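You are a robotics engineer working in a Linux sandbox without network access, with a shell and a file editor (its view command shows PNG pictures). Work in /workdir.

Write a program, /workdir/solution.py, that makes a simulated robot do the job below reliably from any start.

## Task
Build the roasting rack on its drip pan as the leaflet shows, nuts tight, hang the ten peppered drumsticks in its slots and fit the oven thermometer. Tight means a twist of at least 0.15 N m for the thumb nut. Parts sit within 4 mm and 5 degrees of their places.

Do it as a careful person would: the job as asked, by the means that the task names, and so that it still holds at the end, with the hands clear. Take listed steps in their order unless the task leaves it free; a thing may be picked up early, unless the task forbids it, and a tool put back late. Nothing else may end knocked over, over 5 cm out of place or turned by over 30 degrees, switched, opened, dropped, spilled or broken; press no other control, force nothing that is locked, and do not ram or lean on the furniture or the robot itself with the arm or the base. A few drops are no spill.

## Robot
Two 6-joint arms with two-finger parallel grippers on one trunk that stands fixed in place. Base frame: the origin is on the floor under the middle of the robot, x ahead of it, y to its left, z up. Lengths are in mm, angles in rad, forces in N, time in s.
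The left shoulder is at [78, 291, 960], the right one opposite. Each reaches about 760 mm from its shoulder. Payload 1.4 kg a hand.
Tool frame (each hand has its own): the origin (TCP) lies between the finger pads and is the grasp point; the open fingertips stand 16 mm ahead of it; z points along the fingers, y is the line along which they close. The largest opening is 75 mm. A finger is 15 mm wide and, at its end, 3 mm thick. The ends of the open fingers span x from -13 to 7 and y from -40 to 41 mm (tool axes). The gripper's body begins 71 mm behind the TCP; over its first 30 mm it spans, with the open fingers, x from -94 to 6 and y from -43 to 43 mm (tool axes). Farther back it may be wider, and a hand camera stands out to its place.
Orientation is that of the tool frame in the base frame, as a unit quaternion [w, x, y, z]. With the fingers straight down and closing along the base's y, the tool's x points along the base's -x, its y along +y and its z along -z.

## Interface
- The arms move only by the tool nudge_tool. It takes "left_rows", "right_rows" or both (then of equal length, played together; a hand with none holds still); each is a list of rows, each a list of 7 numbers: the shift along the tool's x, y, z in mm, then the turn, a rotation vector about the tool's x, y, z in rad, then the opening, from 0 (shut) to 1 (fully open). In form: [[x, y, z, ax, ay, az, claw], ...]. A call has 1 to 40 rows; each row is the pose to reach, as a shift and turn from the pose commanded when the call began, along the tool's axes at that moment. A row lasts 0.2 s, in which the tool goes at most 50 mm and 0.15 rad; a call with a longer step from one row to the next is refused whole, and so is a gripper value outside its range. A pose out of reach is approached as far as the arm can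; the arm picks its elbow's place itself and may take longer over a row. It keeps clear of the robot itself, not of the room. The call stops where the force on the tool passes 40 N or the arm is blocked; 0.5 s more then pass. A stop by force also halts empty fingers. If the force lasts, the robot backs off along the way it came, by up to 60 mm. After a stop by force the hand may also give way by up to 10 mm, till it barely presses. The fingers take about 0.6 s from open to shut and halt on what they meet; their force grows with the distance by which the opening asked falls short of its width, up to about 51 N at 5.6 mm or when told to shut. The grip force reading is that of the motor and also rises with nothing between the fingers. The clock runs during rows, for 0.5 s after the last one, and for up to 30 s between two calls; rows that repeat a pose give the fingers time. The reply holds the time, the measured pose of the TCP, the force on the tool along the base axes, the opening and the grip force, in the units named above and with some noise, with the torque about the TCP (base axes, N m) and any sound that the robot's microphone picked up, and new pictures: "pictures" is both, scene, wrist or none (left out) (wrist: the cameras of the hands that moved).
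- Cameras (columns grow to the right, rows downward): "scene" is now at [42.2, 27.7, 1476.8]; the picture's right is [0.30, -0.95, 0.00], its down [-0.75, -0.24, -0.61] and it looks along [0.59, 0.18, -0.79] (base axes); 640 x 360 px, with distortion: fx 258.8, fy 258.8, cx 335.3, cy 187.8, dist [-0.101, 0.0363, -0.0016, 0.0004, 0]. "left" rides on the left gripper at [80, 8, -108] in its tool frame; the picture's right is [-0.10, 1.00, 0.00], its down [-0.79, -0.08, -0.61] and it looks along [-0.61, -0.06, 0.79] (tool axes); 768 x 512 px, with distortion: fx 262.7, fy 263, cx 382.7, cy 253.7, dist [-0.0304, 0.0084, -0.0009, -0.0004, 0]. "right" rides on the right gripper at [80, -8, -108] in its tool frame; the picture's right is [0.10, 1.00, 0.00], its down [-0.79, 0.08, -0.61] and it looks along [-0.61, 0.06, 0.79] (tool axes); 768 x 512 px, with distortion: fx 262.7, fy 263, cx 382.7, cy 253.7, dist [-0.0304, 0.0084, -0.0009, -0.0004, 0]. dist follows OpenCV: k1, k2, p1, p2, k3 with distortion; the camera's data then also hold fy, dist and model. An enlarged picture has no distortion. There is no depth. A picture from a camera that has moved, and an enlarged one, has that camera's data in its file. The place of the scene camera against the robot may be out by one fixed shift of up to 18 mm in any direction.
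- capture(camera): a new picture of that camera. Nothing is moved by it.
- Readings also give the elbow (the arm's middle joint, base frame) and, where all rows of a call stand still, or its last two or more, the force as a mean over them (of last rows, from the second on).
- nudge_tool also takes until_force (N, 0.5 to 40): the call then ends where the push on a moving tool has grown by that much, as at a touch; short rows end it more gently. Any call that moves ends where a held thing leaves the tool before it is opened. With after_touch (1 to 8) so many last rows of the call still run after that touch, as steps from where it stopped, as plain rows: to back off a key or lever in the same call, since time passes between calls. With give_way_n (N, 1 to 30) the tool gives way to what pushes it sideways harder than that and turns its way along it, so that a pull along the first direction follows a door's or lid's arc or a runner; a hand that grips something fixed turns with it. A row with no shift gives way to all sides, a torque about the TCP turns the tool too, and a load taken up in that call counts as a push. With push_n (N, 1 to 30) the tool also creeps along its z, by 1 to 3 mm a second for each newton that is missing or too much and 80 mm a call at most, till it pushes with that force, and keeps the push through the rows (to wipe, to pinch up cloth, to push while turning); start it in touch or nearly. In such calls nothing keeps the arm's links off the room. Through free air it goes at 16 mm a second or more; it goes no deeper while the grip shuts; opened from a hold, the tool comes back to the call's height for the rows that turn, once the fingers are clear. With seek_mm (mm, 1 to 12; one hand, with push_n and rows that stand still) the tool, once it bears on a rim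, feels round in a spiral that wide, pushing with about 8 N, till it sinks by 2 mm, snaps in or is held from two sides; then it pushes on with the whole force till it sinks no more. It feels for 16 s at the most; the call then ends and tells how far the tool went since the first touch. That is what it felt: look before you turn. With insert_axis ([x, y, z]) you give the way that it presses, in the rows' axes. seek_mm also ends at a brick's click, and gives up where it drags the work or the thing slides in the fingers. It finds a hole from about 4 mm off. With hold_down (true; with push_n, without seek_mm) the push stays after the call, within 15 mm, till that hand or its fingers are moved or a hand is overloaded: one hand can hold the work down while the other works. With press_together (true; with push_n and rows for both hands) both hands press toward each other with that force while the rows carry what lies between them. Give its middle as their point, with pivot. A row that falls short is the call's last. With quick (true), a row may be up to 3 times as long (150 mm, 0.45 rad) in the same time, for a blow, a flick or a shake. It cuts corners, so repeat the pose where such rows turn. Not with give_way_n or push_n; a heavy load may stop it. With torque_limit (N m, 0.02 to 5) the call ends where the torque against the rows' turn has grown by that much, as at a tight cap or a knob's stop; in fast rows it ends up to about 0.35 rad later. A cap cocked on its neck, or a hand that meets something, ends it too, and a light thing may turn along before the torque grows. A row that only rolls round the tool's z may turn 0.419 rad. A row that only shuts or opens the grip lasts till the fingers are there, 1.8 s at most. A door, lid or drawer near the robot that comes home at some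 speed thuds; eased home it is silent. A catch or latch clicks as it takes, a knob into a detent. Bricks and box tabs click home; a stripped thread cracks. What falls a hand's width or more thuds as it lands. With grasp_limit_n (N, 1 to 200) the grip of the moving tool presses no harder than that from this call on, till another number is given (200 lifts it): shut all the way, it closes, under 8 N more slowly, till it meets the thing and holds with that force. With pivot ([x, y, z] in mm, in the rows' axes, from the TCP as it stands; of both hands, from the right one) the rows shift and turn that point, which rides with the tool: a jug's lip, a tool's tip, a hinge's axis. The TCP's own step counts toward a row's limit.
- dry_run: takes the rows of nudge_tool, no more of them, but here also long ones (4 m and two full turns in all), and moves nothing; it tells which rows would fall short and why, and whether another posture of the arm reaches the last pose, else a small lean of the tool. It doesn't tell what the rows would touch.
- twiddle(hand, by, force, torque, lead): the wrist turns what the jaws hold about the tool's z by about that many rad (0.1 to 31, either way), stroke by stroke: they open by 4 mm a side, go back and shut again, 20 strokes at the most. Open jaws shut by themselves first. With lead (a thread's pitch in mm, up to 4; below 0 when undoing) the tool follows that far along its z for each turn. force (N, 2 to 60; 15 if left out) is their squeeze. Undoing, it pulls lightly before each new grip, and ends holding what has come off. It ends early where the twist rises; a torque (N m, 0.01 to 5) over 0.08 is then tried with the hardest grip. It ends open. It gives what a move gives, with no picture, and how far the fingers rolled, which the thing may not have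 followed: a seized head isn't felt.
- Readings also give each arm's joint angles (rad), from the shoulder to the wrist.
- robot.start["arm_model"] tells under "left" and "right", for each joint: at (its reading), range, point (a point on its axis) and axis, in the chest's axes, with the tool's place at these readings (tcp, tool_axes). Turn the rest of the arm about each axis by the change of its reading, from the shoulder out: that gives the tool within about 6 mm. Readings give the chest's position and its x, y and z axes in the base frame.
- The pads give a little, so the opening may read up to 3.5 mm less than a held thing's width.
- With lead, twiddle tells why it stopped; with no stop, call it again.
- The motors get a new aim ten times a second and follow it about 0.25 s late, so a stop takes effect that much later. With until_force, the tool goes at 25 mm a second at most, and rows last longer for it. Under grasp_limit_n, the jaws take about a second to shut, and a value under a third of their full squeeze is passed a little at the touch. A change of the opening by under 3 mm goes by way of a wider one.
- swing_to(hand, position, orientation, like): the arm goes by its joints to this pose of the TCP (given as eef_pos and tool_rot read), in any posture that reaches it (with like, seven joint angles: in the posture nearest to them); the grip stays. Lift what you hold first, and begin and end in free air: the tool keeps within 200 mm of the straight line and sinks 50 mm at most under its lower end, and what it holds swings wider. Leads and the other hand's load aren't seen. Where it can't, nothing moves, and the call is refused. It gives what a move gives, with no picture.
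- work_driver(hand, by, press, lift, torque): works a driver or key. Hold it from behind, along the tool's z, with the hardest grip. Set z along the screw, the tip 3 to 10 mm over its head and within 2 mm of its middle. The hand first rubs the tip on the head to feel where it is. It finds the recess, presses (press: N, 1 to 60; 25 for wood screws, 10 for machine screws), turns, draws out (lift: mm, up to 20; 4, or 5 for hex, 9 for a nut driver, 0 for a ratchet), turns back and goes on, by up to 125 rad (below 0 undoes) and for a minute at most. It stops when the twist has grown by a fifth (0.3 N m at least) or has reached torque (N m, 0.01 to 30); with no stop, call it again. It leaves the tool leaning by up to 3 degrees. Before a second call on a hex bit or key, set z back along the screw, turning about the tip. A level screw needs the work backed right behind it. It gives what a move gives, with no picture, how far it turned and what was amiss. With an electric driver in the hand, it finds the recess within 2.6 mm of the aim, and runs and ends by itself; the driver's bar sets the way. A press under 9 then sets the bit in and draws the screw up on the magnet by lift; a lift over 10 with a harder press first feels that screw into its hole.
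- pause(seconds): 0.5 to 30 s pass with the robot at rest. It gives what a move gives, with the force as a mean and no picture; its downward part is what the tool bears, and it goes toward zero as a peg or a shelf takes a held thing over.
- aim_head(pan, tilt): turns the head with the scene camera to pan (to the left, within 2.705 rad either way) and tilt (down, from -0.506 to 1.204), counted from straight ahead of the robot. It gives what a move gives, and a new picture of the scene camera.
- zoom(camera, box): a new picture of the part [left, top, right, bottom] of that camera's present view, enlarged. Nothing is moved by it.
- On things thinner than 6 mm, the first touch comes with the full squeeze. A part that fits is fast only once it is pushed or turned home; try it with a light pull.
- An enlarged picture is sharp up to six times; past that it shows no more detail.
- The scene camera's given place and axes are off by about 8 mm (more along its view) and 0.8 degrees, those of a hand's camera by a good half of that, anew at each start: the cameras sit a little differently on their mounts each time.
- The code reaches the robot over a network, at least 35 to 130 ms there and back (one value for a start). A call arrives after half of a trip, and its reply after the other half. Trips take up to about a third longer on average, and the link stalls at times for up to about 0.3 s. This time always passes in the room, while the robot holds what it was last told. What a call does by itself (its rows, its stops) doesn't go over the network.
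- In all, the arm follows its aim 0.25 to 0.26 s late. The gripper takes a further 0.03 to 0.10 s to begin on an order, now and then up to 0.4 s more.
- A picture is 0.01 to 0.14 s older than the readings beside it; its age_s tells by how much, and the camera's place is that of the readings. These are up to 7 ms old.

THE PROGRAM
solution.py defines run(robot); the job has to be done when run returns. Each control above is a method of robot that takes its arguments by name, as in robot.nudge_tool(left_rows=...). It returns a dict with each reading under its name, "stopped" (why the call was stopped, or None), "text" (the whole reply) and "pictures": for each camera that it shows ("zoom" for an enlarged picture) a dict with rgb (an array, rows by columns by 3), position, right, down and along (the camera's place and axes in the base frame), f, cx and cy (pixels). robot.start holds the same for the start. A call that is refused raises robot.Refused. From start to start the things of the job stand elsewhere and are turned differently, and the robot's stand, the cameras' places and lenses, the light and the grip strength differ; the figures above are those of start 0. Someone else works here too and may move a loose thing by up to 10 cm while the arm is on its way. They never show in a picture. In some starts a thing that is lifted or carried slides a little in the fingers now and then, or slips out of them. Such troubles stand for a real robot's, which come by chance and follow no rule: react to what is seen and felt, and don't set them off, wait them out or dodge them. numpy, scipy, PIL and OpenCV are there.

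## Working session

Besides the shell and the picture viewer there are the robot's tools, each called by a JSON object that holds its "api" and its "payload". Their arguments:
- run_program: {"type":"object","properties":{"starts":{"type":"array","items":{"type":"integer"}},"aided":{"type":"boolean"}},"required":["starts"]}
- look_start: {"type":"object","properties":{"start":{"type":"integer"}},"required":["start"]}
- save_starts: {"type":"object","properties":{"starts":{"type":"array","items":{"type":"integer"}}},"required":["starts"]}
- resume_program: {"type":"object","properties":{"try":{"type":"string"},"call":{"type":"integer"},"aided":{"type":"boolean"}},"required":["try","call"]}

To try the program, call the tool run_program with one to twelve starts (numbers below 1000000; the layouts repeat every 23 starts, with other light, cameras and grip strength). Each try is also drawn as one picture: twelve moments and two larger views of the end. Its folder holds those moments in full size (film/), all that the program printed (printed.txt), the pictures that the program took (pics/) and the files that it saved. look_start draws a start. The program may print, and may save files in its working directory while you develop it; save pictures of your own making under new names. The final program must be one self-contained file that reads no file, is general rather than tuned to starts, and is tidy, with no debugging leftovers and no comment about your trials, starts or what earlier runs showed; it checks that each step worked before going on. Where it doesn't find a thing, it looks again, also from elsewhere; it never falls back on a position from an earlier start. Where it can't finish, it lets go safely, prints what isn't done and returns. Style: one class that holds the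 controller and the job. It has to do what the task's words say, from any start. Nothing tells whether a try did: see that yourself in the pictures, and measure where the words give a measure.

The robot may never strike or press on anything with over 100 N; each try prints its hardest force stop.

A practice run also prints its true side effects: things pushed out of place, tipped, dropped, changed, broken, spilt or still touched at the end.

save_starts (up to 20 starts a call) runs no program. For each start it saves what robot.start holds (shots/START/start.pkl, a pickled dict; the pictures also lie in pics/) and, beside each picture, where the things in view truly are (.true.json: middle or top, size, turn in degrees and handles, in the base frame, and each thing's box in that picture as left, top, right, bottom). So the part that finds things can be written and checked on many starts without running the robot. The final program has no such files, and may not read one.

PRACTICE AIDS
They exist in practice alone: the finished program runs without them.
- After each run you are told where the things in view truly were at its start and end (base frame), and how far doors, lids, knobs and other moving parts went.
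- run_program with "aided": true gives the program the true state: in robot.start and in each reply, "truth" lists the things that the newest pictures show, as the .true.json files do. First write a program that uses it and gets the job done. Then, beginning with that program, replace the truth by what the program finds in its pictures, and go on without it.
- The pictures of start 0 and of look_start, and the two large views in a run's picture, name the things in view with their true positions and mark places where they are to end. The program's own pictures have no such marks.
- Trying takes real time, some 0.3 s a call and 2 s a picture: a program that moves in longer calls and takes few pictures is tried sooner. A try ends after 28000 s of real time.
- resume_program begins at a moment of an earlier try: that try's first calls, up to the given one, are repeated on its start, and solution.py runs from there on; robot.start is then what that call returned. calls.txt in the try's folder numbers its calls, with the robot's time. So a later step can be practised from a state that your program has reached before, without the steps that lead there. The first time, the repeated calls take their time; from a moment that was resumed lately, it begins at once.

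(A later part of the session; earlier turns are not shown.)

```bash
cd /workdir; cat src/f_find.py
```

```text
    # Finding the parts

    def known(self, kind, fitted=False):
        return [part for part in self.parts if part.kind is kind and part.fitted == fitted and part.pose is not None]

    def missing(self, kind):
        return kind.count - sum(part.kind is kind for part in self.parts)

    def occupant(self, kind, goal, fitted=True):
        """The part of this kind that stands at a goal, if any."""
        return next((part for part in self.known(kind, fitted)
                     if part.pose[2, 2] > 0.9 and np.linalg.norm(part.pose[:3, 3] - goal[:3, 3]) < 26), None)

    def forget(self, parts):
        self.parts = [part for part in self.parts if not any(part is other for other in parts)]

    def ground(self, low, high, step=4.0):
        """Spots on whatever a part can lie on, between two corners."""
        x, y = grid(*(np.arange(low[k], high[k], step) for k in (0, 1)))

        def within(half):
            return (np.abs(x) < half[0]) & (np.abs(y) < half[1])

        spots = np.c_[x, y, np.select([within(PAN_HALF), within(MAT_HALF)], [PAN_FLOOR, MAT_TOP], TABLE_TOP)]
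        on_table = placed(inverse(self.table), spots)[:, :2]
        kept = spots[((on_table > TABLE[0]) & (on_table < TABLE[1])).all(1) | within(MAT_HALF)]
        spots = np.vstack([kept] + [spots[within(PLATE_HALF)] * [1, 1, 0] + PLATE_TOP * UP for _ in self.known(PLATE, fitted=True)])
        return spots[distances(spots + 20 * UP, self.obstacles["leaflet"]) > 0]

    def unexplained(self, view, but):
        """The view with the pan's edges and the parts on record, but for these, masked out."""
        walls = np.vstack([rectangle_edges((0, 0, z), np.subtract(PAN_HALF, inward), 4, 10)
                           for z, inward in ((PAN_RIM, 1), (PAN_RIM - 8, 3), (PAN_FLOOR, 7), (MAT_TOP, 2))])
        balls = np.vstack([np.c_[walls[:, :3], np.full(len(walls), 4.5)], np.c_[CORNERS, np.full((4, 2), (770, 18))]])
        balls = balls[in_sight(view.pose[:3, 3], balls[:, :3], self.plate_boxes())]
        balls[:, :3] = placed(self.pan, balls[:, :3])
        for part in self.parts:
            if part.pose is not None and not any(part is other for other in but) and not (part.kind is PLATE and part.fitted):
                balls = np.vstack([balls, part_balls(part.kind, part.pose) + [0, 0, 0, 3 + 12 * (part.kind is PLATE)]])
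        return Record(**{**vars(view), "mask": cover(view.mask.copy(), view, balls[:, :3], balls[:, 3])})

    def plate_boxes(self):
        return [each for plate in self.known(PLATE, fitted=True) for each in part_boxes(PLATE, plate.pose)]

    def sighted(self, view, kind, spots, rests, most, but=()):
        """Fits of parts in a view that are neither on record, but for these, nor in each other's way."""
        others, found = self.boxes(skip=FIXTURES + tuple(but)), []
        spots = spots[in_sight(view.pose[:3, 3], spots + 12 * UP, self.plate_boxes())]
        view = self.unexplained(view, tuple(but) + (tuple(self.known(POST)) if kind is LEG else ()))
        for fit in search(view, kind, spots, rests, self.random, most):
            balls = part_balls(kind, fit.pose)
            if fit.score > 0.33 and fit.share > 0.55 and (distances(balls[:, :3], others) > 0.4 * balls[:, 3]).all():
                found.append(fit)
                others = others + part_boxes(kind, fit.pose)
        return found[:most]

    def take_stock(self, view, kind, spots):
        """Puts the missing parts of a kind that a view shows on record."""
        for rests in (kind.rests[:1], kind.rests) if kind is LEG else (kind.rests,):
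            for fit in self.sighted(view, kind, spots, rests, self.missing(kind)) if self.missing(kind) else ():
                self.parts.append(Record(kind=kind, pose=fit.pose, fitted=False, tight=False, allowance=0))

    def overview(self, kinds):
        """Looks over the table with the head, for the missing parts of these kinds."""
        self.park()
        self.track_site()
        corners = corners_of((*np.subtract(TABLE[0], 25), TABLE_TOP), (*TABLE[1], TABLE_TOP + 40))
        corners = np.vstack([corners, placed(self.table, corners)])
        view = self.panorama(corners)
        for kind in kinds:
            spots = self.ground(corners.min(0), corners.max(0))
            for name, spot in self.vain_spots:
                spots = spots[(np.linalg.norm(spots[:, :2] - spot[:2], axis=1) > 20) | (name != kind.name)]
            self.take_stock(view, kind, spots)

    def aim_hand(self, point, aside=0.0):
        """Brings a hand's camera to where it sees a point from about this far aside; returns that hand, if any."""
        turned_by, lean, distance = grid(np.arange(-90, 91, 15) * DEG, np.arange(-20, 50, 15) * DEG, (200, 260, 320))
        options = []
        for hand in HANDS:
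            way = point - self.shoulder(hand)[:3, 3]
            eyes = self.arms[hand].mount[:3, 3] + distance[:, None] * np.array([-0.35, 0, 0.94])
            tools = frame(point, pointing(np.arctan2(way[1], way[0]) + turned_by, lean)) @ frame(-eyes)
            costs = self.strain(hand, tools[:, None], self.boxes(), FULL_OPENING, least=7.9)
            costs += 2 * np.abs(turned_by - aside) + np.abs(lean) + distance / 200 + np.linalg.norm(way) / 300
            options.append((costs.min(), hand, tools[costs.argmin()]))
        cost, hand, tool = min(options, key=lambda option: option[0])
        if cost == np.inf:
            return None
        self.park(but=hand)
        self.arms[hand].opening = FULL_OPENING
        self.travel(hand, tool)
        return hand

    def find(self, kinds):
        """Looks for the missing parts of these kinds: with the head, then with the hands from all sides, till one of the first is found."""
        if any(self.missing(kind) for kind in kinds):
            self.overview(kinds)
        for y, x, aside in zip(*grid((-430, -200, 0, 200, 430), (150, -90), (-0.8, 0.8))):
            hand = not self.known(kinds[0]) and self.aim_hand(np.array([x, y, MAT_TOP]), aside)
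            if hand:
                view = self.look(hand)
                for kind in kinds:
                    self.take_stock(view, kind, self.ground((x - 170, y - 170), (x + 170, y + 170)))

    def close_look(self, hand, part):
        """Finds a part again from the hand above it; False if it is not near its place on record."""
        kind, view, middle = part.kind, self.look(hand), middle_of(part.kind, part.pose)
        near = self.enlarged(hand, view, surroundings(kind, part.pose, 14))
        fits = [refit(near, kind, part.pose, resting_spread(kind), self.boxes(skip=UNSEEN + (part,)), self.random)]
        if kind in (NUT, THERMOMETER):
            spots = self.ground(middle - 14, middle + 14, 2)
            fits += search(near, kind, spots[np.abs(spots[:, 2] - middle[2]) < 45], kind.rests, self.random, 1)
        scores = pose_scores(near, edge_field(near.soft, near.scale), kind, np.array([fit.pose for fit in fits]), 2.5)
        fit = fits[np.argmax(scores + [fit.share for fit in fits])]
        if fit.share > 0.55:
            part.pose = fit.pose
            return True
        self.track_site()
        for fit in self.sighted(view, kind, self.ground(middle - 130, middle + 130), kind.rests, 1, but=(part,)):
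            part.pose = fit.pose
            return False
        self.vain_spots.append((kind.name, middle))
        self.forget([part])
        raise Trouble("a %s is no longer where it was" % kind.name)

    def sight_plate(self, hand, view):
        """Measures how the plate lies in a hand, from the head, which has not moved since the view. Gives the places of its holes."""
        self.check_grip(hand)
        pose = self.held(hand)
        near = self.enlarged("scene", view, placed(pose, corners_of((-170, -85, 0), (170, 85, 0))))
        fit = refit(near, PLATE, pose, np.diag([3, 3, 2.5, 0.02, 0.02, 0.03]) ** 2, (), self.random)
        if fit.share > 0.5:
            self.arms[hand].hold = inverse(self.tool(hand)) @ fit.pose
        return placed(self.held(hand), HOLES * np.sign(pose[0, 0]))

    def sight_mouth(self, hand, view, place):
        """The held part's place, by where the hand's camera, which has not moved since the view, sees what it slips into or over."""
        kind = self.arms[hand].part.kind
        mouth = shifted(place, kind.depth * UP)
        edges = edges_at(mouth, kind.mouth(placed(inverse(mouth), [view.pose[:3, 3]])[0], 1.5))
        near = self.enlarged(hand, view, placed(mouth, corners_of((-22, -22, -22), (22, 22, 10))))
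        shifts = np.array(grid(*[np.arange(-6, 6.1, 0.5)] * 2, [0])).T
        scores = edge_scores(near, edge_field(near.soft, near.scale), edges_at(frame(shifts), edges))
        fit = fit_edges([near], lambda shift, _: edges_at(frame(shift), edges), [2, 2, 1], (3, 2, 2),
                        shifts[np.argmax(scores - 0.002 * (shifts ** 2).sum(1))])
        if fit.share > 0.5:
            return shifted(place, fit.values)
        self.track_site()
        return place

    def check_hold(self, hand):
        """Measures how the part lies between the fingers; returns the view."""
        self.check_grip(hand)
        arm = self.arms[hand]
        kind, view = arm.part.kind, self.look(hand)
        tool, fingers = self.tool(hand), finger_boxes(arm.width)
        hold = inverse(tool) @ self.held(hand)
        near = self.enlarged(hand, view, surroundings(kind, tool @ hold, 22 if kind is LEG else 10))
        near = Record(**{**vars(near), "pose": inverse(tool) @ view.pose, "mask": None})
        # The part can slide along the pads, most of all downward, and turn about the point where they meet it.
        lever = middle_of(kind, hold) - [0, 0, 8]
        slopes = np.block([[np.eye(3), np.cross(np.eye(3), lever).T], [np.zeros((3, 3)), np.eye(3)]])
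        spread = slopes @ np.diag([1.5, 0.7, 1.5, 0.012, kind.play, 0.02]) ** 2 @ slopes.T
        fit = refit(near, kind, hold, spread, fingers, self.random)
        for slip in range(-6, 40 if kind is LEG else 10, 3) if fit.share < 0.85 else ():
            slipped = fit_part([near], kind, shifted(hold, -slip * tool[2, :3] * [1, 0, 1]), spread, fingers)
            fit = slipped if slipped.share > fit.share + 0.06 else fit
        if fit.share > 0.45:
            arm.hold = fit.pose
        return view

    def sight_fitted(self, part, camera, view):
        """Fits a part that should be in its place, from a camera that has not moved since the view."""
        kind = part.kind
        near = self.enlarged(camera, view, surroundings(kind, part.pose, 12))
        return refit(near, kind, part.pose, np.diag(kind.doubt) ** 2, self.boxes(skip=UNSEEN + (part,)), self.random)

    def rack_view(self):
        self.park()
        return self.survey(placed(self.pan, RACK))

    def confirm(self, part, goal, camera, view=None):
        """Makes sure that a part is in its place; what one camera doubts, the other kind of camera settles."""
        kind, tolerance = part.kind, part.kind.tolerance + part.allowance

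        def miss(fit):
            offset = (fit.pose[:3, 3] - goal[:3, 3]) * [1, 1, kind is not NUT]
            return np.linalg.norm(offset) if fit.share > (0.6 if kind is NUT else 0.5) else np.inf

        fit = self.sight_fitted(part, camera, view or self.look(camera))
        if miss(fit) > tolerance:
            other = "scene" if camera in HANDS else self.aim_hand(placed(part.pose, [kind.holds.heights[0] * UP])[0])
            if other:
                fit = min(fit, self.sight_fitted(part, other, self.rack_view() if other == "scene" else self.look(other)), key=miss)
        if miss(fit) == np.inf:
            self.track_site()
            self.forget([part])
            raise Trouble("a %s is not in its place" % kind.name)
        if miss(fit) > tolerance:
            part.pose, part.fitted, part.allowance = fit.pose, False, part.allowance + 0.4
            raise Trouble("a %s sits %.1f mm off its place" % (kind.name, miss(fit)))
        return fit
```

```bash
cd /workdir; cat src/g_handle.py
```

```text
    # Handling

    def backed_off(self, tools, distance):
        """Tool poses drawn back, half along the fingers and half upward."""
        return shifted(tools, distance * unit(UP - tools[..., :3, 2]))

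    def awkwardness(self, tools):
        """The camera has to look down on the work, and level jaws are best."""
        return 30 * np.maximum(tools[..., 2, :3] @ CAMERA_AXIS + 0.4, 0) ** 2 + 2 * np.abs(tools[..., 2, 1])

    def hold_costs(self, kind, poses, skip=(), rise=32):
        """For each pose of a part, and each hold of either hand: the cost of that hold, and the tool's pose."""
        holds = kind.holds
        alike = poses[:, None] @ frame(axes=spin(2, np.arange(kind.alike) * 2 * np.pi / kind.alike))
        tools = alike[:, None] @ holds.tools[:, None]
        widths = np.broadcast_to(holds.widths[:, None], tools.shape[:3])
        likely = (tools[..., 2, 2] < -0.1) & (np.abs(tools[..., 2, 1]) < 0.55) & np.isfinite(holds.costs)[:, None]
        boxes, results = self.boxes(skip=skip), []
        for hand in HANDS:
            costs = np.full(tools.shape[:3], np.inf)
            for k, width in zip(*grid(np.arange(len(poses)), np.unique(holds.widths))):
                chosen = likely[k] & (widths[k] == width)
                if chosen.any():
                    some = tools[k, chosen]
                    ways = np.stack([some, shifted(some, rise * UP), self.backed_off(some, 50)], 1)
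                    costs[k, chosen] = self.strain(hand, ways, boxes, width + JAW_ROOM) + self.awkwardness(some)
            best = costs.argmin(2)
            results.append((costs.min(2) + holds.costs / 2, np.take_along_axis(tools, best[..., None, None, None], 2)[:, :, 0]))
        return [np.concatenate(each, 1) for each in zip(*results)]

    def slot_costs(self, goal, skip):
        """The same for a drumstick in its slot. It swings in the fingers, so every hold leads to the hand's best pose."""
        heading, lean = grid(np.arange(0, 360, 7.5) * DEG, np.arange(0, 80, 10) * DEG)
        tools = knuckle_holds(knuckle_of(goal), heading, lean)
        outside = shifted(tools, (0, 60 * np.sign(goal[1, 3]), 9))
        ways = np.stack([shifted(tools, 7 * UP), outside, self.backed_off(tools, 50)], 1)
        costs = np.array([self.strain(hand, ways, self.boxes(skip=skip), 28 + JAW_ROOM) for hand in HANDS])
        costs += self.awkwardness(tools) + 3 * np.abs(np.cos(heading))
        count = len(DRUMSTICK.holds.costs)
        return np.repeat(costs.min(1), count)[None], np.repeat(tools[costs.argmin(1)], count, 0)[None]

    def stops(self, kind, goal):
        """Poses in which a part can be set down, away from a goal."""
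        if kind is LEG:
            sockets = self.pan @ frame(np.c_[CORNERS, np.full(4, PAN_FLOOR)])
            return np.array([socket for socket in sockets if np.linalg.norm(socket - goal) > 10
                             and not self.occupant(LEG, socket) and not self.occupant(LEG, socket, fitted=False)])
        if kind not in (NUT, THERMOMETER):
            return ()
        spots = np.vstack([self.ground((-120, -520), (121, -519), 30), self.ground((-120, -390), (121, 391), 30)])
        spots = spots[spots[:, 2] < PAN_FLOOR]
        spots = spots[distances(spots + 12 * UP, self.boxes(skip=("ground", "robot"))) > (40 if kind is NUT else 70)]
        spots = spots[np.linalg.norm(spots - goal[:3, 3], axis=1) > 170]
        chosen = []
        for hand, out in zip(*grid(HANDS, (260, 360, 460))) if len(spots) else ():
            reach = np.linalg.norm(spots[:, :2] - self.shoulder(hand)[:2, 3], axis=1)
            chosen.append(np.argmin(np.abs(reach - out) + 0.15 * np.abs(spots[:, 1]) + 500 * (spots[:, 1] * MIRROR[hand] > 0)))
        poses = [posed(kind, spot + height * UP, spin(2, heading * DEG) @ spin(1, tilt * DEG))
                 for spot in spots[sorted(set(chosen))] for tilt, height, headings in kind.rests[:3]
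                 for heading in range(0, 360, 30 if tilt % 180 else 360)]
        return np.array(poses + [self.pan @ frame((x, 0, PLATE_TOP)) for x in (-100, -55, 55) if kind is NUT])

    def next_move(self, kind, goal):
        """The first move that takes a part to a goal.

        Where no one hold serves well all the way, the part is set down at stops and taken anew."""
        astray = self.occupant(kind, goal, fitted=False)
        parts, skip = ([astray], (astray,)) if astray else (self.known(kind), ())
        if not parts:
            raise Trouble("no %s is in sight" % kind.name)
        taking, tools = map(np.concatenate, zip(*(self.hold_costs(kind, part.pose[None], (part,)) for part in parts)))
        if kind is DRUMSTICK:
            (onward,), (ends,) = self.slot_costs(goal, skip)
            taking += [[5.0 * (part.pose[1, 3] * goal[1, 3] < 0)] for part in parts]
            if astray:
                taking, tools = self.slot_costs(shifted(astray.pose, 3 * UP), skip)
        else:
            (onward,), (ends,) = self.hold_costs(kind, goal[None], skip, kind.depth + 14)
        places, final = np.repeat(goal[None], len(onward), 0), np.ones(len(onward), bool)
        stops = self.stops(kind, goal)
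        if len(stops) and taking.min() + onward.min() + 2 * REGRASP_COST < (taking + onward).min():
            costs, halts = self.hold_costs(kind, stops, rise=45 if kind is LEG else 32)
            # A part that is set down a step or two off its resting tilt settles by itself.
            runs, offsets = np.arange(len(onward)).reshape(-1, 36), np.array([0] if kind is LEG else [0, 1, -1, 2, -2])
            steps, askew = np.array([np.roll(runs, offset, 1).ravel() for offset in offsets]), 3 * offsets[:, None] ** 2
            for _ in range(3):
                setting = costs[:, steps] + askew + (costs + onward).min(1)[:, None, None] + REGRASP_COST
                stop, step = np.divmod(setting.reshape(-1, len(onward)).argmin(0), len(offsets))
                better = np.flatnonzero(setting.min((0, 1)) < onward)
                onward[better], places[better], final[better] = setting.min((0, 1))[better], stops[stop[better]], False
                ends[better] = halts[stop[better], steps[step[better], better]]
        which, best = divmod(np.argmin(taking + onward), len(onward))
        if taking[which, best] + onward[best] == np.inf:
            return self.clearing_move(parts)
        return planned(parts[which], best, tools[which, best], ends[best], places[best], final[best])

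    def clearing_move(self, blocked):
        """A move that takes a small loose part out of the way of one of these parts."""
        for part in blocked:
            for other in self.known(THERMOMETER) + self.known(NUT):
                stops = self.stops(other.kind, part.pose)
                if other is not part and len(stops) and np.linalg.norm(middle_of(other.kind, other.pose) - part.pose[:3, 3]) < 140:
                    (taking,), (tools,) = self.hold_costs(other.kind, other.pose[None], (other,))
                    costs, halts = self.hold_costs(other.kind, stops)
                    stop, best = divmod(np.argmin(costs + taking), len(taking))
                    if costs[stop, best] + taking[best] < np.inf:
                        return planned(other, best, tools[best], halts[stop, best], stops[stop], False)
        raise Trouble("no %s is within reach" % blocked[0].kind.name)

    def lift_way(self, hand, kind, pose):
        """Tool poses that lift a part off its pose. A drumstick is drawn up over its thick end till it hangs."""
        tool = self.tool(hand)
        if kind is not DRUMSTICK or pose[2, 2] > 0.7:
            way = shifted(tool, np.linspace(0, kind.lift, kind.lift // 8 + 2)[:, None] * UP)
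            return way[np.cumprod(self.margin(hand, self.solve(hand, way)) > 0.02).astype(bool)]
        knuckle = knuckle_of(pose)
        inward, outward = unit((self.shoulder(hand)[:3, 3] - knuckle) * [1, 1, 0]), unit(pose[:3, 2] * [-1, -1, 0])
        pull, aside, lean = grid((0, 30, 60, 90), np.arange(-30, 31, 15) * DEG, np.arange(-10, 50, 10) * DEG)
        ends = knuckle_holds(knuckle + 75 * outward + 162 * UP + pull[:, None] * inward, heading_of(tool) + aside, lean)
        changes = np.array([difference(end, tool) for end in ends])
        ways = np.array([[nudged(tool, change * share ** np.array([1.6, 1.6, 1, 1, 1, 1])) for share in np.linspace(0, 1, 17)]
                         for change in changes])
        costs = self.strain(hand, ways[:, 2::2], self.boxes(), 28, least=0.5)
        costs += pull / 40 + 2 * np.abs(aside) + np.linalg.norm(changes[:, 3:], axis=1)
        if costs.min() == np.inf:
            raise Trouble("there is no room to lift a drumstick")
        return ways[costs.argmin()]

    def pick_up(self, move):
        """Takes a part as planned; False if it turns out to lie elsewhere."""
        hand, part, kind = move.hand, move.part, move.part.kind
        arm, before = self.arms[hand], part.pose
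        self.park(but=hand)
        arm.opening = move.width + JAW_ROOM
        self.travel(hand, self.backed_off(move.tool, 50))
        if not self.close_look(hand, part):
            return False
        grip = frame(move.height * UP)
        shift, (old, new) = (part.pose @ grip - before @ grip)[:3, 3], (before[:3, 2], part.pose[:3, 2])
        if np.linalg.norm(shift) > 10 or old @ new < np.cos(9 * DEG):
            return False
        yaw = np.cross(old, new)[2] if abs(old[2]) < 0.9 else difference(part.pose, before)[5] * (kind.alike < 8)
        tool = nudged(move.tool, np.r_[shift * [1, 1, 0.5], 0, 0, yaw])
        self.slide(hand, self.backed_off(tool, 8), step=12)
        self.settle(hand, tool, 1.5)
        width = self.set_jaws(hand, 0, kind.squeeze)
        if not -4.5 < width - move.width < 3 or width < 0.4:
            raise Trouble("the fingers shut to %.1f mm on a %s" % (width, kind.name))
        # The pads centre the part and square it up.
        hold = inverse(self.tool(hand)) @ part.pose @ grip
        hold[1, 3] = 0
        squared = hold[1, :3] * (np.abs(hold[1, :3]) > 0.7 if kind is LEG or abs(hold[1, 2]) > 0.7 else [1, 1, 0])
        arm.hold = nudged(hold, np.r_[0, 0, 0, np.cross(hold[:3, :3] @ squared, [0, 1, 0])]) @ inverse(grip)
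        arm.source, part.pose = part.pose, None
        try:
            arm.lifted = self.lift_way(hand, kind, arm.source)
        except Trouble:
            part.pose = arm.source
            raise
        arm.part, arm.grip_width = part, width
        self.follow(hand, self.solve(hand, arm.lifted))
        self.check_grip(hand)
        return True

    def check_grip(self, hand):
        arm = self.arms[hand]
        if arm.width < 0.6 * arm.grip_width:
            name = arm.part.kind.name
            self.forget([arm.part])
            arm.part = None
            raise Trouble("a %s slipped out of the fingers" % name)

    def carrying(self, hand, place, tool):
        """The tool pose, near this one, that puts the held part at a place."""
        arm = self.arms[hand]
        if arm.part.kind is DRUMSTICK:
            return shifted(tool, knuckle_of(place) - knuckle_of(tool @ arm.hold))
        sector = 2 * np.pi / arm.part.kind.alike
        about = (inverse(place) @ tool @ arm.hold)[:2, :2]
        about = np.arctan2(about[1, 0] - about[0, 1], about[0, 0] + about[1, 1])
        about = about if sector < 0.5 else np.round(about / sector) * sector
        return place @ frame(axes=spin(2, about)) @ inverse(arm.hold)

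    def let_go(self, hand, pose, fitted=False):
        """Opens the fingers, with the arm's push taken off first, and draws the hand back. Returns the part."""
        arm = self.arms[hand]
        self.slide(hand, self.tool(hand), learn=0)
        part, arm.part = arm.part, None
        part.pose, part.fitted = pose, fitted
        self.draw_back(hand)
        return part

    def draw_back(self, hand):
        arm = self.arms[hand]
        if arm.opening == 0:
            self.set_jaws(hand, arm.width + JAW_ROOM, 200)
        way = self.solve(hand, self.backed_off(self.tool(hand), np.array([0, 4, 14, 26, 38, 50])[:, None]))
        self.follow(hand, way[np.cumprod(np.isfinite(way).all(1)).astype(bool)])

    def set_down(self, hand, tool, place):
        self.travel(hand, shifted(tool, 25 * UP))
        self.check_grip(hand)
        self.look(hand)
        self.slide(hand, shifted(tool, -3 * UP), step=4, learn=0)
        self.let_go(hand, place)

    def hovering(self, hand, place, tool):
        """The tool pose from which the held part and its place show side by side."""
        kind, tool = self.arms[hand].part.kind, self.carrying(hand, place, tool)
        inward, across = -unit(place[:3, 3] * [1, 1, 0]), unit(tool[:3, 1] * [1, 1, 0])
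        aside = np.copysign(26, across @ inward) * across + 20 * (inward - across * (across @ inward))
        share, gap = grid((0, 0.5, 1) if kind is LEG else (0,), np.linspace(8, kind.hover, 6))
        tools = shifted(tool, share[:, None] * aside + (kind.depth + gap[:, None]) * UP)
        joints = self.solve(hand, tools)
        free = self.margin(hand, joints) > 0.03
        free[free] = self.clearance(hand, joints[free], self.boxes(), self.arms[hand].width) > 3
        return tools[np.argmax(free * (gap + 30 * share))]

    def sink(self, hand, tool, depth):
        """From just over the mouth, lowers the held part as long as it gives way. If it is stopped early, it is lifted out again."""
        levels = [depth + 4, *np.linspace(depth - 7, -6, int(depth / 22) + 2)]
        for start, end, step, lag in zip(levels, levels[1:], (2.5, 5, 5, 5, 5), (3.6, 9, 9, 9, 9)):
            self.plumb(hand, tool, start, end, step)
            self.check_grip(hand)
            height = ((self.tool(hand) - tool) @ self.arms[hand].hold[:, 3])[2]
            if height > end + lag:
                break
        if height > depth / 2 - 0.1:
            self.plumb(hand, tool, end, depth + 7, 7)
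        return height <= depth / 2 - 0.1

    def mate(self, hand, place, tool):
        """Lowers the held part into or over its place; where it is stopped at the mouth, it is lifted and tried elsewhere.

        Returns the place as it was found."""
        arm, depth, misses = self.arms[hand], self.arms[hand].part.kind.depth, []
        for _ in range(4):
            self.travel(hand, self.hovering(hand, place, tool))
            view = self.check_hold(hand)
            seat = self.sight_mouth(hand, view, place)
            self.glide(hand, shifted(self.carrying(hand, seat, tool), (depth + 9) * UP))
            for _ in range(6):
                guess = best_guess(self.random, seat[:3, 3] - view.pose[:3, 3], np.zeros((1, 3)), misses)
                tool = self.carrying(hand, nudged(seat, guess), tool)
                self.settle(hand, shifted(tool, (depth + 4) * UP), 0.6, [arm.hold[:3, 3]], height=0.25)
                misses.append([(self.held(hand) - seat)[:2, 3]])
                if self.sink(hand, tool, depth):
                    return shifted(place, (seat - place)[:3, 3] * [1, 1, 0])
        raise Trouble("a %s does not go into its place" % arm.part.kind.name)

    def bring(self, kind, goal):
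        """Picks up a part with a hold that serves at the goal; returns the hand and the tool's pose there."""
        for _ in range(10):
            move = self.next_move(kind, goal)
            if not self.pick_up(move):
                continue
            if move.final:
                return move.hand, move.end
            if move.part.kind is LEG:
                self.mate(move.hand, move.place, move.end)
                self.let_go(move.hand, move.place)
            else:
                self.set_down(move.hand, move.end, move.place)
        raise Trouble("a %s cannot be got into a hold that serves" % kind.name)

    def put_back(self, hand):
        """Returns the held part to where it was taken from."""
        arm = self.arms[hand]
        self.check_grip(hand)
        if arm.part.kind is LEG and arm.source[2, 2] > 0.9:
            self.mate(hand, arm.source, arm.lifted[0])
        else:
            self.glide(hand, arm.lifted[-1])
            self.follow(hand, self.solve(hand, arm.lifted[::-1]), learn=0)
        self.let_go(hand, arm.source)

    def recover(self):
        """Gets both hands empty and clear of the work."""
        for hand, arm in self.arms.items():
            for _ in range(2):
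                with suppress(*self.troubles):
                    if arm.part is not None:
                        self.put_back(hand)
            if arm.part is not None:
                self.forget([arm.part])
                arm.part = None
            with suppress(*self.troubles):
                if arm.opening == 0 or self.clearance(hand, self.joints(hand), self.boxes(), arm.width) < 10:
                    self.draw_back(hand)
        with suppress(*self.troubles):
            self.park()

    # Screwing

    def stroke_plan(self, nut):
        """The hand, its lean and the two headings of the longest clockwise stroke round a nut on its stud."""
        seated, plans = shifted(nut.pose, (PLATE_TOP - nut.pose[2, 3]) * UP), []
        for hand, lean in zip(*grid(HANDS, np.arange(0, 70, 10) * DEG)):
            way = seated[:3, 3] - self.shoulder(hand)[:3, 3]
            headings = np.arctan2(way[1], way[0]) + np.arange(93, -94, -3) * DEG
            ways = shifted(nut_holds(seated, headings, lean)[:, None], np.array([[4], [12]]) * UP)
            free = np.isfinite(self.strain(hand, ways, self.boxes(skip=(nut,)), NUT_OPENING, least=3))
            free &= self.margin(hand, self.solve(hand, ways)).min(1) > 0.15
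            plans += [Record(hand=str(hand), lean=lean, first=headings[start], last=headings[end - 1])
                      for start, end in np.flatnonzero(np.diff(np.r_[0, free, 0])).reshape(-1, 2) if end > start + 4]
        if not plans:
            raise Trouble("no hand can turn a nut")
        return max(plans, key=lambda plan: plan.first - plan.last - 0.8 * plan.lean)

    def spin_down(self, plan, nut):
        """Spins a nut down its stud with a fingertip that circles on its top, till it sinks no more."""
        hand, angles = plan.hand, np.linspace(0, -4 * np.pi, 25)
        circle = nut.pose[:3, 3] + np.c_[CRANK_RADIUS * np.cos(angles), CRANK_RADIUS * np.sin(angles), np.full(25, NUT_HEIGHT)]
        tools = frame(circle, pointing((plan.first + plan.last) / 2, max(plan.lean, 20 * DEG))) @ frame(-FINGERTIP)
        self.travel(hand, shifted(tools[0], 22 * UP))
        self.set_jaws(hand, 0, 200)
        self.look(hand)
        self.slide(hand, shifted(tools[0], 8 * UP))
        self.settle(hand, shifted(tools[0], 3 * UP), 1.0, [FINGERTIP], height=0.4)
        self.plumb(hand, tools[0], 3, -3)
        heights = [0]
        for count in (1, 25, 25, 25, 13, 13):
            self.follow(hand, self.solve(hand, shifted(tools[:count], heights[-1] * UP)), learn=0, onward=True, press=CRANK_PUSH)
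            heights.append((self.tool(hand) - tools[0])[2] @ np.r_[FINGERTIP, 1])
            if heights[-1] < heights[1] - THREAD_LENGTH + 0.7:
                break
        self.slide(hand, shifted(self.tool(hand), 14 * UP), learn=0)

    def go_round(self, plan, nut, start, end, step, **options):
        """Swings the tool round a nut from one heading to another; returns how far it ends off the nut's axis."""
        count = int(abs(end - start) / step) + 1
        shares = np.r_[0.4, np.arange(1, count) + 0.2, count, count + 0.4] / (count + 0.4)
        self.follow(plan.hand, self.solve(plan.hand, nut_holds(nut.pose, start + (end - start) * shares, plan.lean)), **options)
        tool = self.tool(plan.hand)
        return np.linalg.norm((tool - nut_holds(nut.pose, heading_of(tool), plan.lean))[:2] @ [-2, 0, 9, 1])

    def stroke(self, plan, nut, idle=None):
        """One clockwise stroke round a nut, which gives the twist read at each of its steps.

        Without the twists of an idle stroke it is idle itself; with them it grips, and ends once the nut is tight."""
        hand, twists = plan.hand, []
        headings = np.linspace(plan.first, plan.last, int((plan.first - plan.last) / 0.4) + 2)
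        self.settle(hand, nut_holds(nut.pose, plan.first, plan.lean), 1.5, tries=2)
        if idle is not None and not 18 < self.set_jaws(hand, 0, STROKE_SQUEEZE) < 27:
            raise Trouble("the fingers miss a nut")
        for k, (start, end) in enumerate(zip(headings, headings[1:])):
            aside = self.go_round(plan, nut, start, end, 0.1, learn=0)
            twists.append(self.arms[hand].torque[2])
            nut.tight = idle is not None and twists[k] > idle[k] + TIGHT_TWIST
            if nut.tight or aside > 5:
                break
        self.set_jaws(hand, NUT_OPENING, 200)
        self.go_round(plan, nut, end, plan.first, 0.3, quick=True)
        return twists + [np.inf] * len(headings)

    def tighten(self, nut, goal):
        """Runs a nut down its stud, and turns it on until it resists a twist well over the one asked for."""
        plan = self.stroke_plan(nut)
        hand = plan.hand
        self.park(but=hand)
        if nut.pose[2, 3] > PLATE_TOP + 2:
            self.spin_down(plan, nut)
        nut.pose = shifted(nut.pose, (PLATE_TOP - nut.pose[2, 3]) * UP)
        self.arms[hand].opening = NUT_OPENING
        self.travel(hand, self.backed_off(nut_holds(nut.pose, plan.first, plan.lean), 28))
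        self.look(hand)
        self.slide(hand, shifted(nut_holds(nut.pose, plan.first, plan.lean), 6 * UP), step=8)
        idle = self.stroke(plan, nut)
        for _ in range(int(50 / (plan.first - plan.last))):
            self.stroke(plan, nut, idle)
            if nut.tight:
                break
        self.draw_back(hand)
        height = self.confirm(nut, goal, "scene", self.rack_view()).pose[2, 3] - PLATE_TOP
        if height > 3 or not nut.tight:
            nut.pose, nut.tight = shifted(nut.pose, height * UP), False
            raise Trouble("a nut does not come tight")
```

```bash
cd /workdir; cat src/h_job.py src/z_run.py
```

```text
    # The job

    def get_ready(self):
        """Finds the kit and measures the errors of both arms."""
        self.parts, self.obstacles = [], {}
        self.site, self.table, self.pan = frame((440, 30, 0)), np.eye(4), np.eye(4)
        for hand in HANDS:
            pose = self.tool(hand)
            pose[2, 3] = max(pose[2, 3], 1005)
            self.slide(hand, pose, step=30)
        self.park()
        mat, view = self.sight_site()
        self.site, self.head_error = self.site @ mat, view.error
        self.balance("scene", [view])
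        self.place_room()
        self.move_pan(np.eye(4))
        self.overview((PLATE, DRUMSTICK, LEG, POST, THERMOMETER))
        self.obstacles["holders"] = [box(leg.pose @ frame((0, 0, 9)), (12, 12, 9)) for leg in self.known(LEG) if leg.pose[2, 2] > 0.9]
        self.obstacles["unexplored"] = [block((-210, -600, 700), (600, 600, 920))]
        for hand in HANDS:
            self.calibrate(hand)
            self.park()
        del self.obstacles["unexplored"]
        self.place_room()

    def push_in(self, kind, goal):
        """Fits a leg, a nut or the thermometer, which go into their places from above."""
        hand, tool = self.bring(kind, goal)
        place = self.mate(hand, goal, tool)
        self.confirm(self.let_go(hand, place, fitted=True), place, hand)

    def fit_plate(self, goal):
        """Puts the plate over the four studs, with the head's camera watching it; where a stud stops it, it is tried elsewhere."""
        on_studs, misses = shifted(goal, STUD_LENGTH * UP), []
        hand, tool = self.bring(PLATE, goal)
        self.travel(hand, shifted(self.carrying(hand, on_studs, tool), 24 * UP))
        self.track_site()
        view = self.face(placed(self.pan, RACK))
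        self.sight_plate(hand, view)
        for _ in range(25):
            aim = nudged(on_studs, best_guess(self.random, goal[:3, 3] - view.pose[:3, 3], HOLES, misses))
            for _ in range(4):
                tool = self.carrying(hand, aim, tool)
                self.settle(hand, shifted(tool, 5 * UP), 0, tries=1)
                holes = self.sight_plate(hand, view)
                if np.linalg.norm((holes - placed(aim, HOLES) - 5 * UP) * [1, 1, 0.2], axis=1).max() < 0.75:
                    break
            misses.append((holes - placed(on_studs, HOLES))[:, :2])
            self.plumb(hand, tool, 5, -7)
            if self.sight_plate(hand, view)[:, 2].max() < on_studs[2, 3] - 3:
                self.plumb(hand, tool, -7, -STUD_LENGTH - 6, step=4)
                self.confirm(self.let_go(hand, goal, fitted=True), goal, "scene", self.rack_view())
                self.forget(self.known(THERMOMETER))
                return
            self.plumb(hand, tool, -7, 14, step=5)
        raise Trouble("the plate does not go over the studs")

    def straightened(self, hand, goal, tool):
        """The tool pose at a slot, leant so that the held drumstick, which does not quite swing free, hangs straight."""
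        across = tool[:3, 1]
        tilt = np.cross((tool @ self.arms[hand].hold)[:3, 2], UP) @ across
        tools = np.array([self.carrying(hand, goal, nudged(tool, np.r_[0, 0, 0, share * tilt * across])) for share in (1, 0.7, 0.4, 0)])
        ways = shifted(tools[:, None], np.array([[0, 0, 8], [0, 40 * np.sign(goal[1, 3]), 9]]))
        return tools[np.argmax(np.r_[np.isfinite(self.strain(hand, ways, self.boxes(), 28 + JAW_ROOM, least=1))[:-1], True])]

    def hang_drumstick(self, goal):
        """Slides a drumstick's shank into its slot from the side, and sets its knuckle down on the plate."""
        hand, tool = self.bring(DRUMSTICK, goal)
        arm, outward = self.arms[hand], np.sign(goal[1, 3]) * goal[:3, 1]
        if np.linalg.norm(self.held(hand)[:3, 3] - goal[:3, 3]) < 35:
            tool = self.carrying(hand, goal, self.tool(hand))
        else:
            self.glide(hand, shifted(self.carrying(hand, goal, tool), 62 * outward + 10 * UP))
            self.check_hold(hand)
            tool = self.straightened(hand, goal, tool)
            self.slide(hand, shifted(tool, 36 * outward + 10 * UP), step=8)
            self.slide(hand, shifted(tool, 8 * UP), step=6)
        self.settle(hand, shifted(tool, 2 * UP), 1.0, [knuckle_of(arm.hold)], height=0.5)
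        self.check_grip(hand)
        pose = frame(goal[:3, 3], spin(2, heading_of(tool)))
        self.confirm(self.let_go(hand, pose, fitted=True), goal, hand)

    def done(self, kind, place):
        part = self.occupant(kind, self.pan @ frame(place))
        return part is not None and (kind is not NUT or part.tight)

    def fit(self, kind, place):
        """Does one step of the leaflet."""
        if not self.occupant(kind, self.pan @ frame(place)):
            self.find((NUT, THERMOMETER) if kind is NUT else (kind,))
            if kind is PLATE:
                self.rack_view()
            goal = self.pan @ frame(place)
            if kind is PLATE:
                self.fit_plate(goal)
            elif kind is DRUMSTICK:
                self.hang_drumstick(goal)
            else:
                self.push_in(kind, shifted(goal, THREAD_LENGTH * UP) if kind is NUT else goal)
        if kind is NUT:
            goal = self.pan @ frame(place)
            self.tighten(self.occupant(NUT, goal), goal)

    def inspect(self):
        """Looks over the finished rack; a part that is not in its place goes off the record of what is done."""
        for kind, place in STEPS[len(CORNERS):]:
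            goal = self.pan @ frame(place)
            if self.occupant(kind, goal):
                self.confirm(self.occupant(kind, goal), goal, "scene", self.rack_view())
        self.park()

    def insist(self, step, *arguments):
        """Does a step, and after a trouble clears the hands and does it again."""
        for attempts_left in reversed(range(ATTEMPTS)):
            try:
                return step(*arguments)
            except self.troubles:
                self.recover()
                if not attempts_left:
                    raise

    def complete(self):
        for kind, place in STEPS:
            if not self.done(kind, place):
                self.insist(self.fit, kind, place)

    def work(self):
        try:
            self.insist(self.get_ready)
            self.complete()
            for _ in range(ATTEMPTS):
                with suppress(*self.troubles):
                    self.inspect()
                    print("The rack is built, with its nuts tight, the drumsticks hung and the thermometer fitted.")
                    return
                self.complete()
            raise Trouble("the rack does not pass its last inspection")
        except self.troubles as trouble:
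            left = [kind.name for kind, place in STEPS if not self.done(kind, place)]
            print("Stopped, since %s. Not done: %s." % (trouble, ", ".join("%d %s" % (left.count(name), name) for name in dict.fromkeys(left))))


def run(robot):
    RackBuilder(robot).work()
```

```bash
cd /workdir; sed -n 255,310p src/c_parts.py; sed -n 1,30p src/d_arm.py
```

```text
        scores[np.linalg.norm(ends - ends[chosen[-1]], axis=1) < gap] = -1
    return poses[chosen]


def search(view, kind, spots, rests, random, most):
    """Parts that rest in these ways at any of these spots on the ground, as fits, the best first."""
    if not len(spots):
        return []
    scale = view.focal / np.median(np.linalg.norm(spots - view.pose[:3, 3], axis=1))
    field, shown = edge_field(view.soft, max(1, 0.9 * scale)), view.mask == 0
    tinted = cv2.GaussianBlur((kind.tint(view.soft + 4) & shown).astype(np.float32), (0, 0), kind.reach * scale / 2)
    busy = cv2.GaussianBlur(np.linalg.norm(field, axis=2) * shown, (0, 0), kind.busy * scale)
    likely = ((tinted > kind.tinted) & (busy > 0.03 + 0.5 / kind.busy)).astype(np.uint8)
    poses = []
    for tilt, height, headings in rests:
        pixels = project(view, spots + height * UP)
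        middles = spots[(sample(likely, pixels) > 0) & in_view(view, pixels)] + height * UP
        poses += [posed(kind, middles, spin(2, heading * DEG) @ spin(1, tilt * DEG)) for heading in headings]
    poses = np.concatenate(poses)
    if not len(poses):
        return []
    poses = apart(kind, poses, pose_scores(view, edge_field(view.soft, 2 * scale), kind, poses, 9), 14, 6 * most + 24)
    for size in (1, 0.5):
        tried = moved_about_middle(kind, poses[:, None], size * random.normal(size=(len(poses), 40, 6)) * [2, 2, 0, 0, 0, 0.05])
        scores = pose_scores(view, field, kind, tried.reshape(-1, 4, 4)).reshape(-1, 40)
        poses = tried[np.arange(len(poses)), scores.argmax(1)]
    fits = [fit_part([view], kind, pose, resting_spread(kind), (), (3, 2, 2)) for pose in apart(kind, poses, scores.max(1), 10, 2 * most + 6)]
    for fit in fits:
        fit.score = pose_scores(view, field, kind, fit.pose[None], 2.5)[0]
    return sorted(fits, key=lambda fit: -fit.score)


def refit(view, kind, pose, spread, boxes, random):
    """Fits a part that should be near a pose, also if it is some way off."""
    fit = fit_part([view], kind, pose, spread, boxes)
    for stages in (((2, 3), (0.8, 2), (0.4, 1.2)), ((5, 5), (2, 3), (0.8, 2), (0.4, 1.2))):
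        if fit.share < 0.85:
            changes = np.zeros((1, 6))
            for size, blur in stages:
                changes = changes[random.integers(len(changes), size=800)] + size * random.multivariate_normal(np.zeros(6), spread, 800)
                scores = pose_scores(view, edge_field(view.soft, blur * view.scale), kind, moved_about_middle(kind, pose, changes))
                changes = changes[np.argsort(-scores)[:20]]
            second = fit_part([view], kind, moved_about_middle(kind, pose, changes[0]), 2 * spread, boxes, (4, 3, 2))
            fit = second if second.share > fit.share + 0.07 else fit
    return fit


def finger_boxes(opening):
    """The fingers, in the tool frame."""
    return [block((back, side * (opening / 2 + 1) - (side < 0) * thick, low), (7, side * (opening / 2 + 1) + (side > 0) * thick, high))
            for side in (-1, 1) for low, high, back, thick in ((0, 15, -12, 3), (-15, 0, -25, 6), (-40, -15, -45, 12))]


RACK = corners_of((-170, -95, PAN_FLOOR), (170, 95, PLATE_TOP + 20))
UNSEEN = ("ground", "pan", "leaflet", "robot", "unexplored")
FIXTURES = UNSEEN + ("holders", "sockets")

class Trouble(Exception):
    """A step that did not work."""


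class RackBuilder:
    def __init__(self, robot):
        self.robot, self.troubles = robot, (Trouble, robot.Refused)
        self.random = np.random.default_rng(1)
        self.site = self.table = self.pan = self.head_error = np.eye(4)
        self.gains = {camera: np.ones(3) for camera in HANDS + ("scene",)}
        self.obstacles = {}
        self.parts = []
        self.vain_spots = []
        self.arms = {hand: Record(errors=ERROR_PRIOR[0].copy(), covariance=np.diag(ERROR_PRIOR[1] ** 2),
                                  opening=FULL_OPENING, direction=np.zeros(6), trim=np.zeros((2, 6)), seen_at=None,
                                  in_step=True, part=None, hold=None, grip_width=None, source=None, lifted=None) for hand in HANDS}
        self.note(robot.start)
        for hand, arm in self.arms.items():
            arm.command = arm.read
            arm.mount = inverse(arm.read) @ camera_pose(robot.start["pictures"][hand])

    # The arms' readings, and where the arms truly are

    def call(self, control, **arguments):
        return self.note(getattr(self.robot, control)(**arguments))

    def note(self, reply):
        for hand, arm in self.arms.items():
            if hand + "_eef_pos" in reply:
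```

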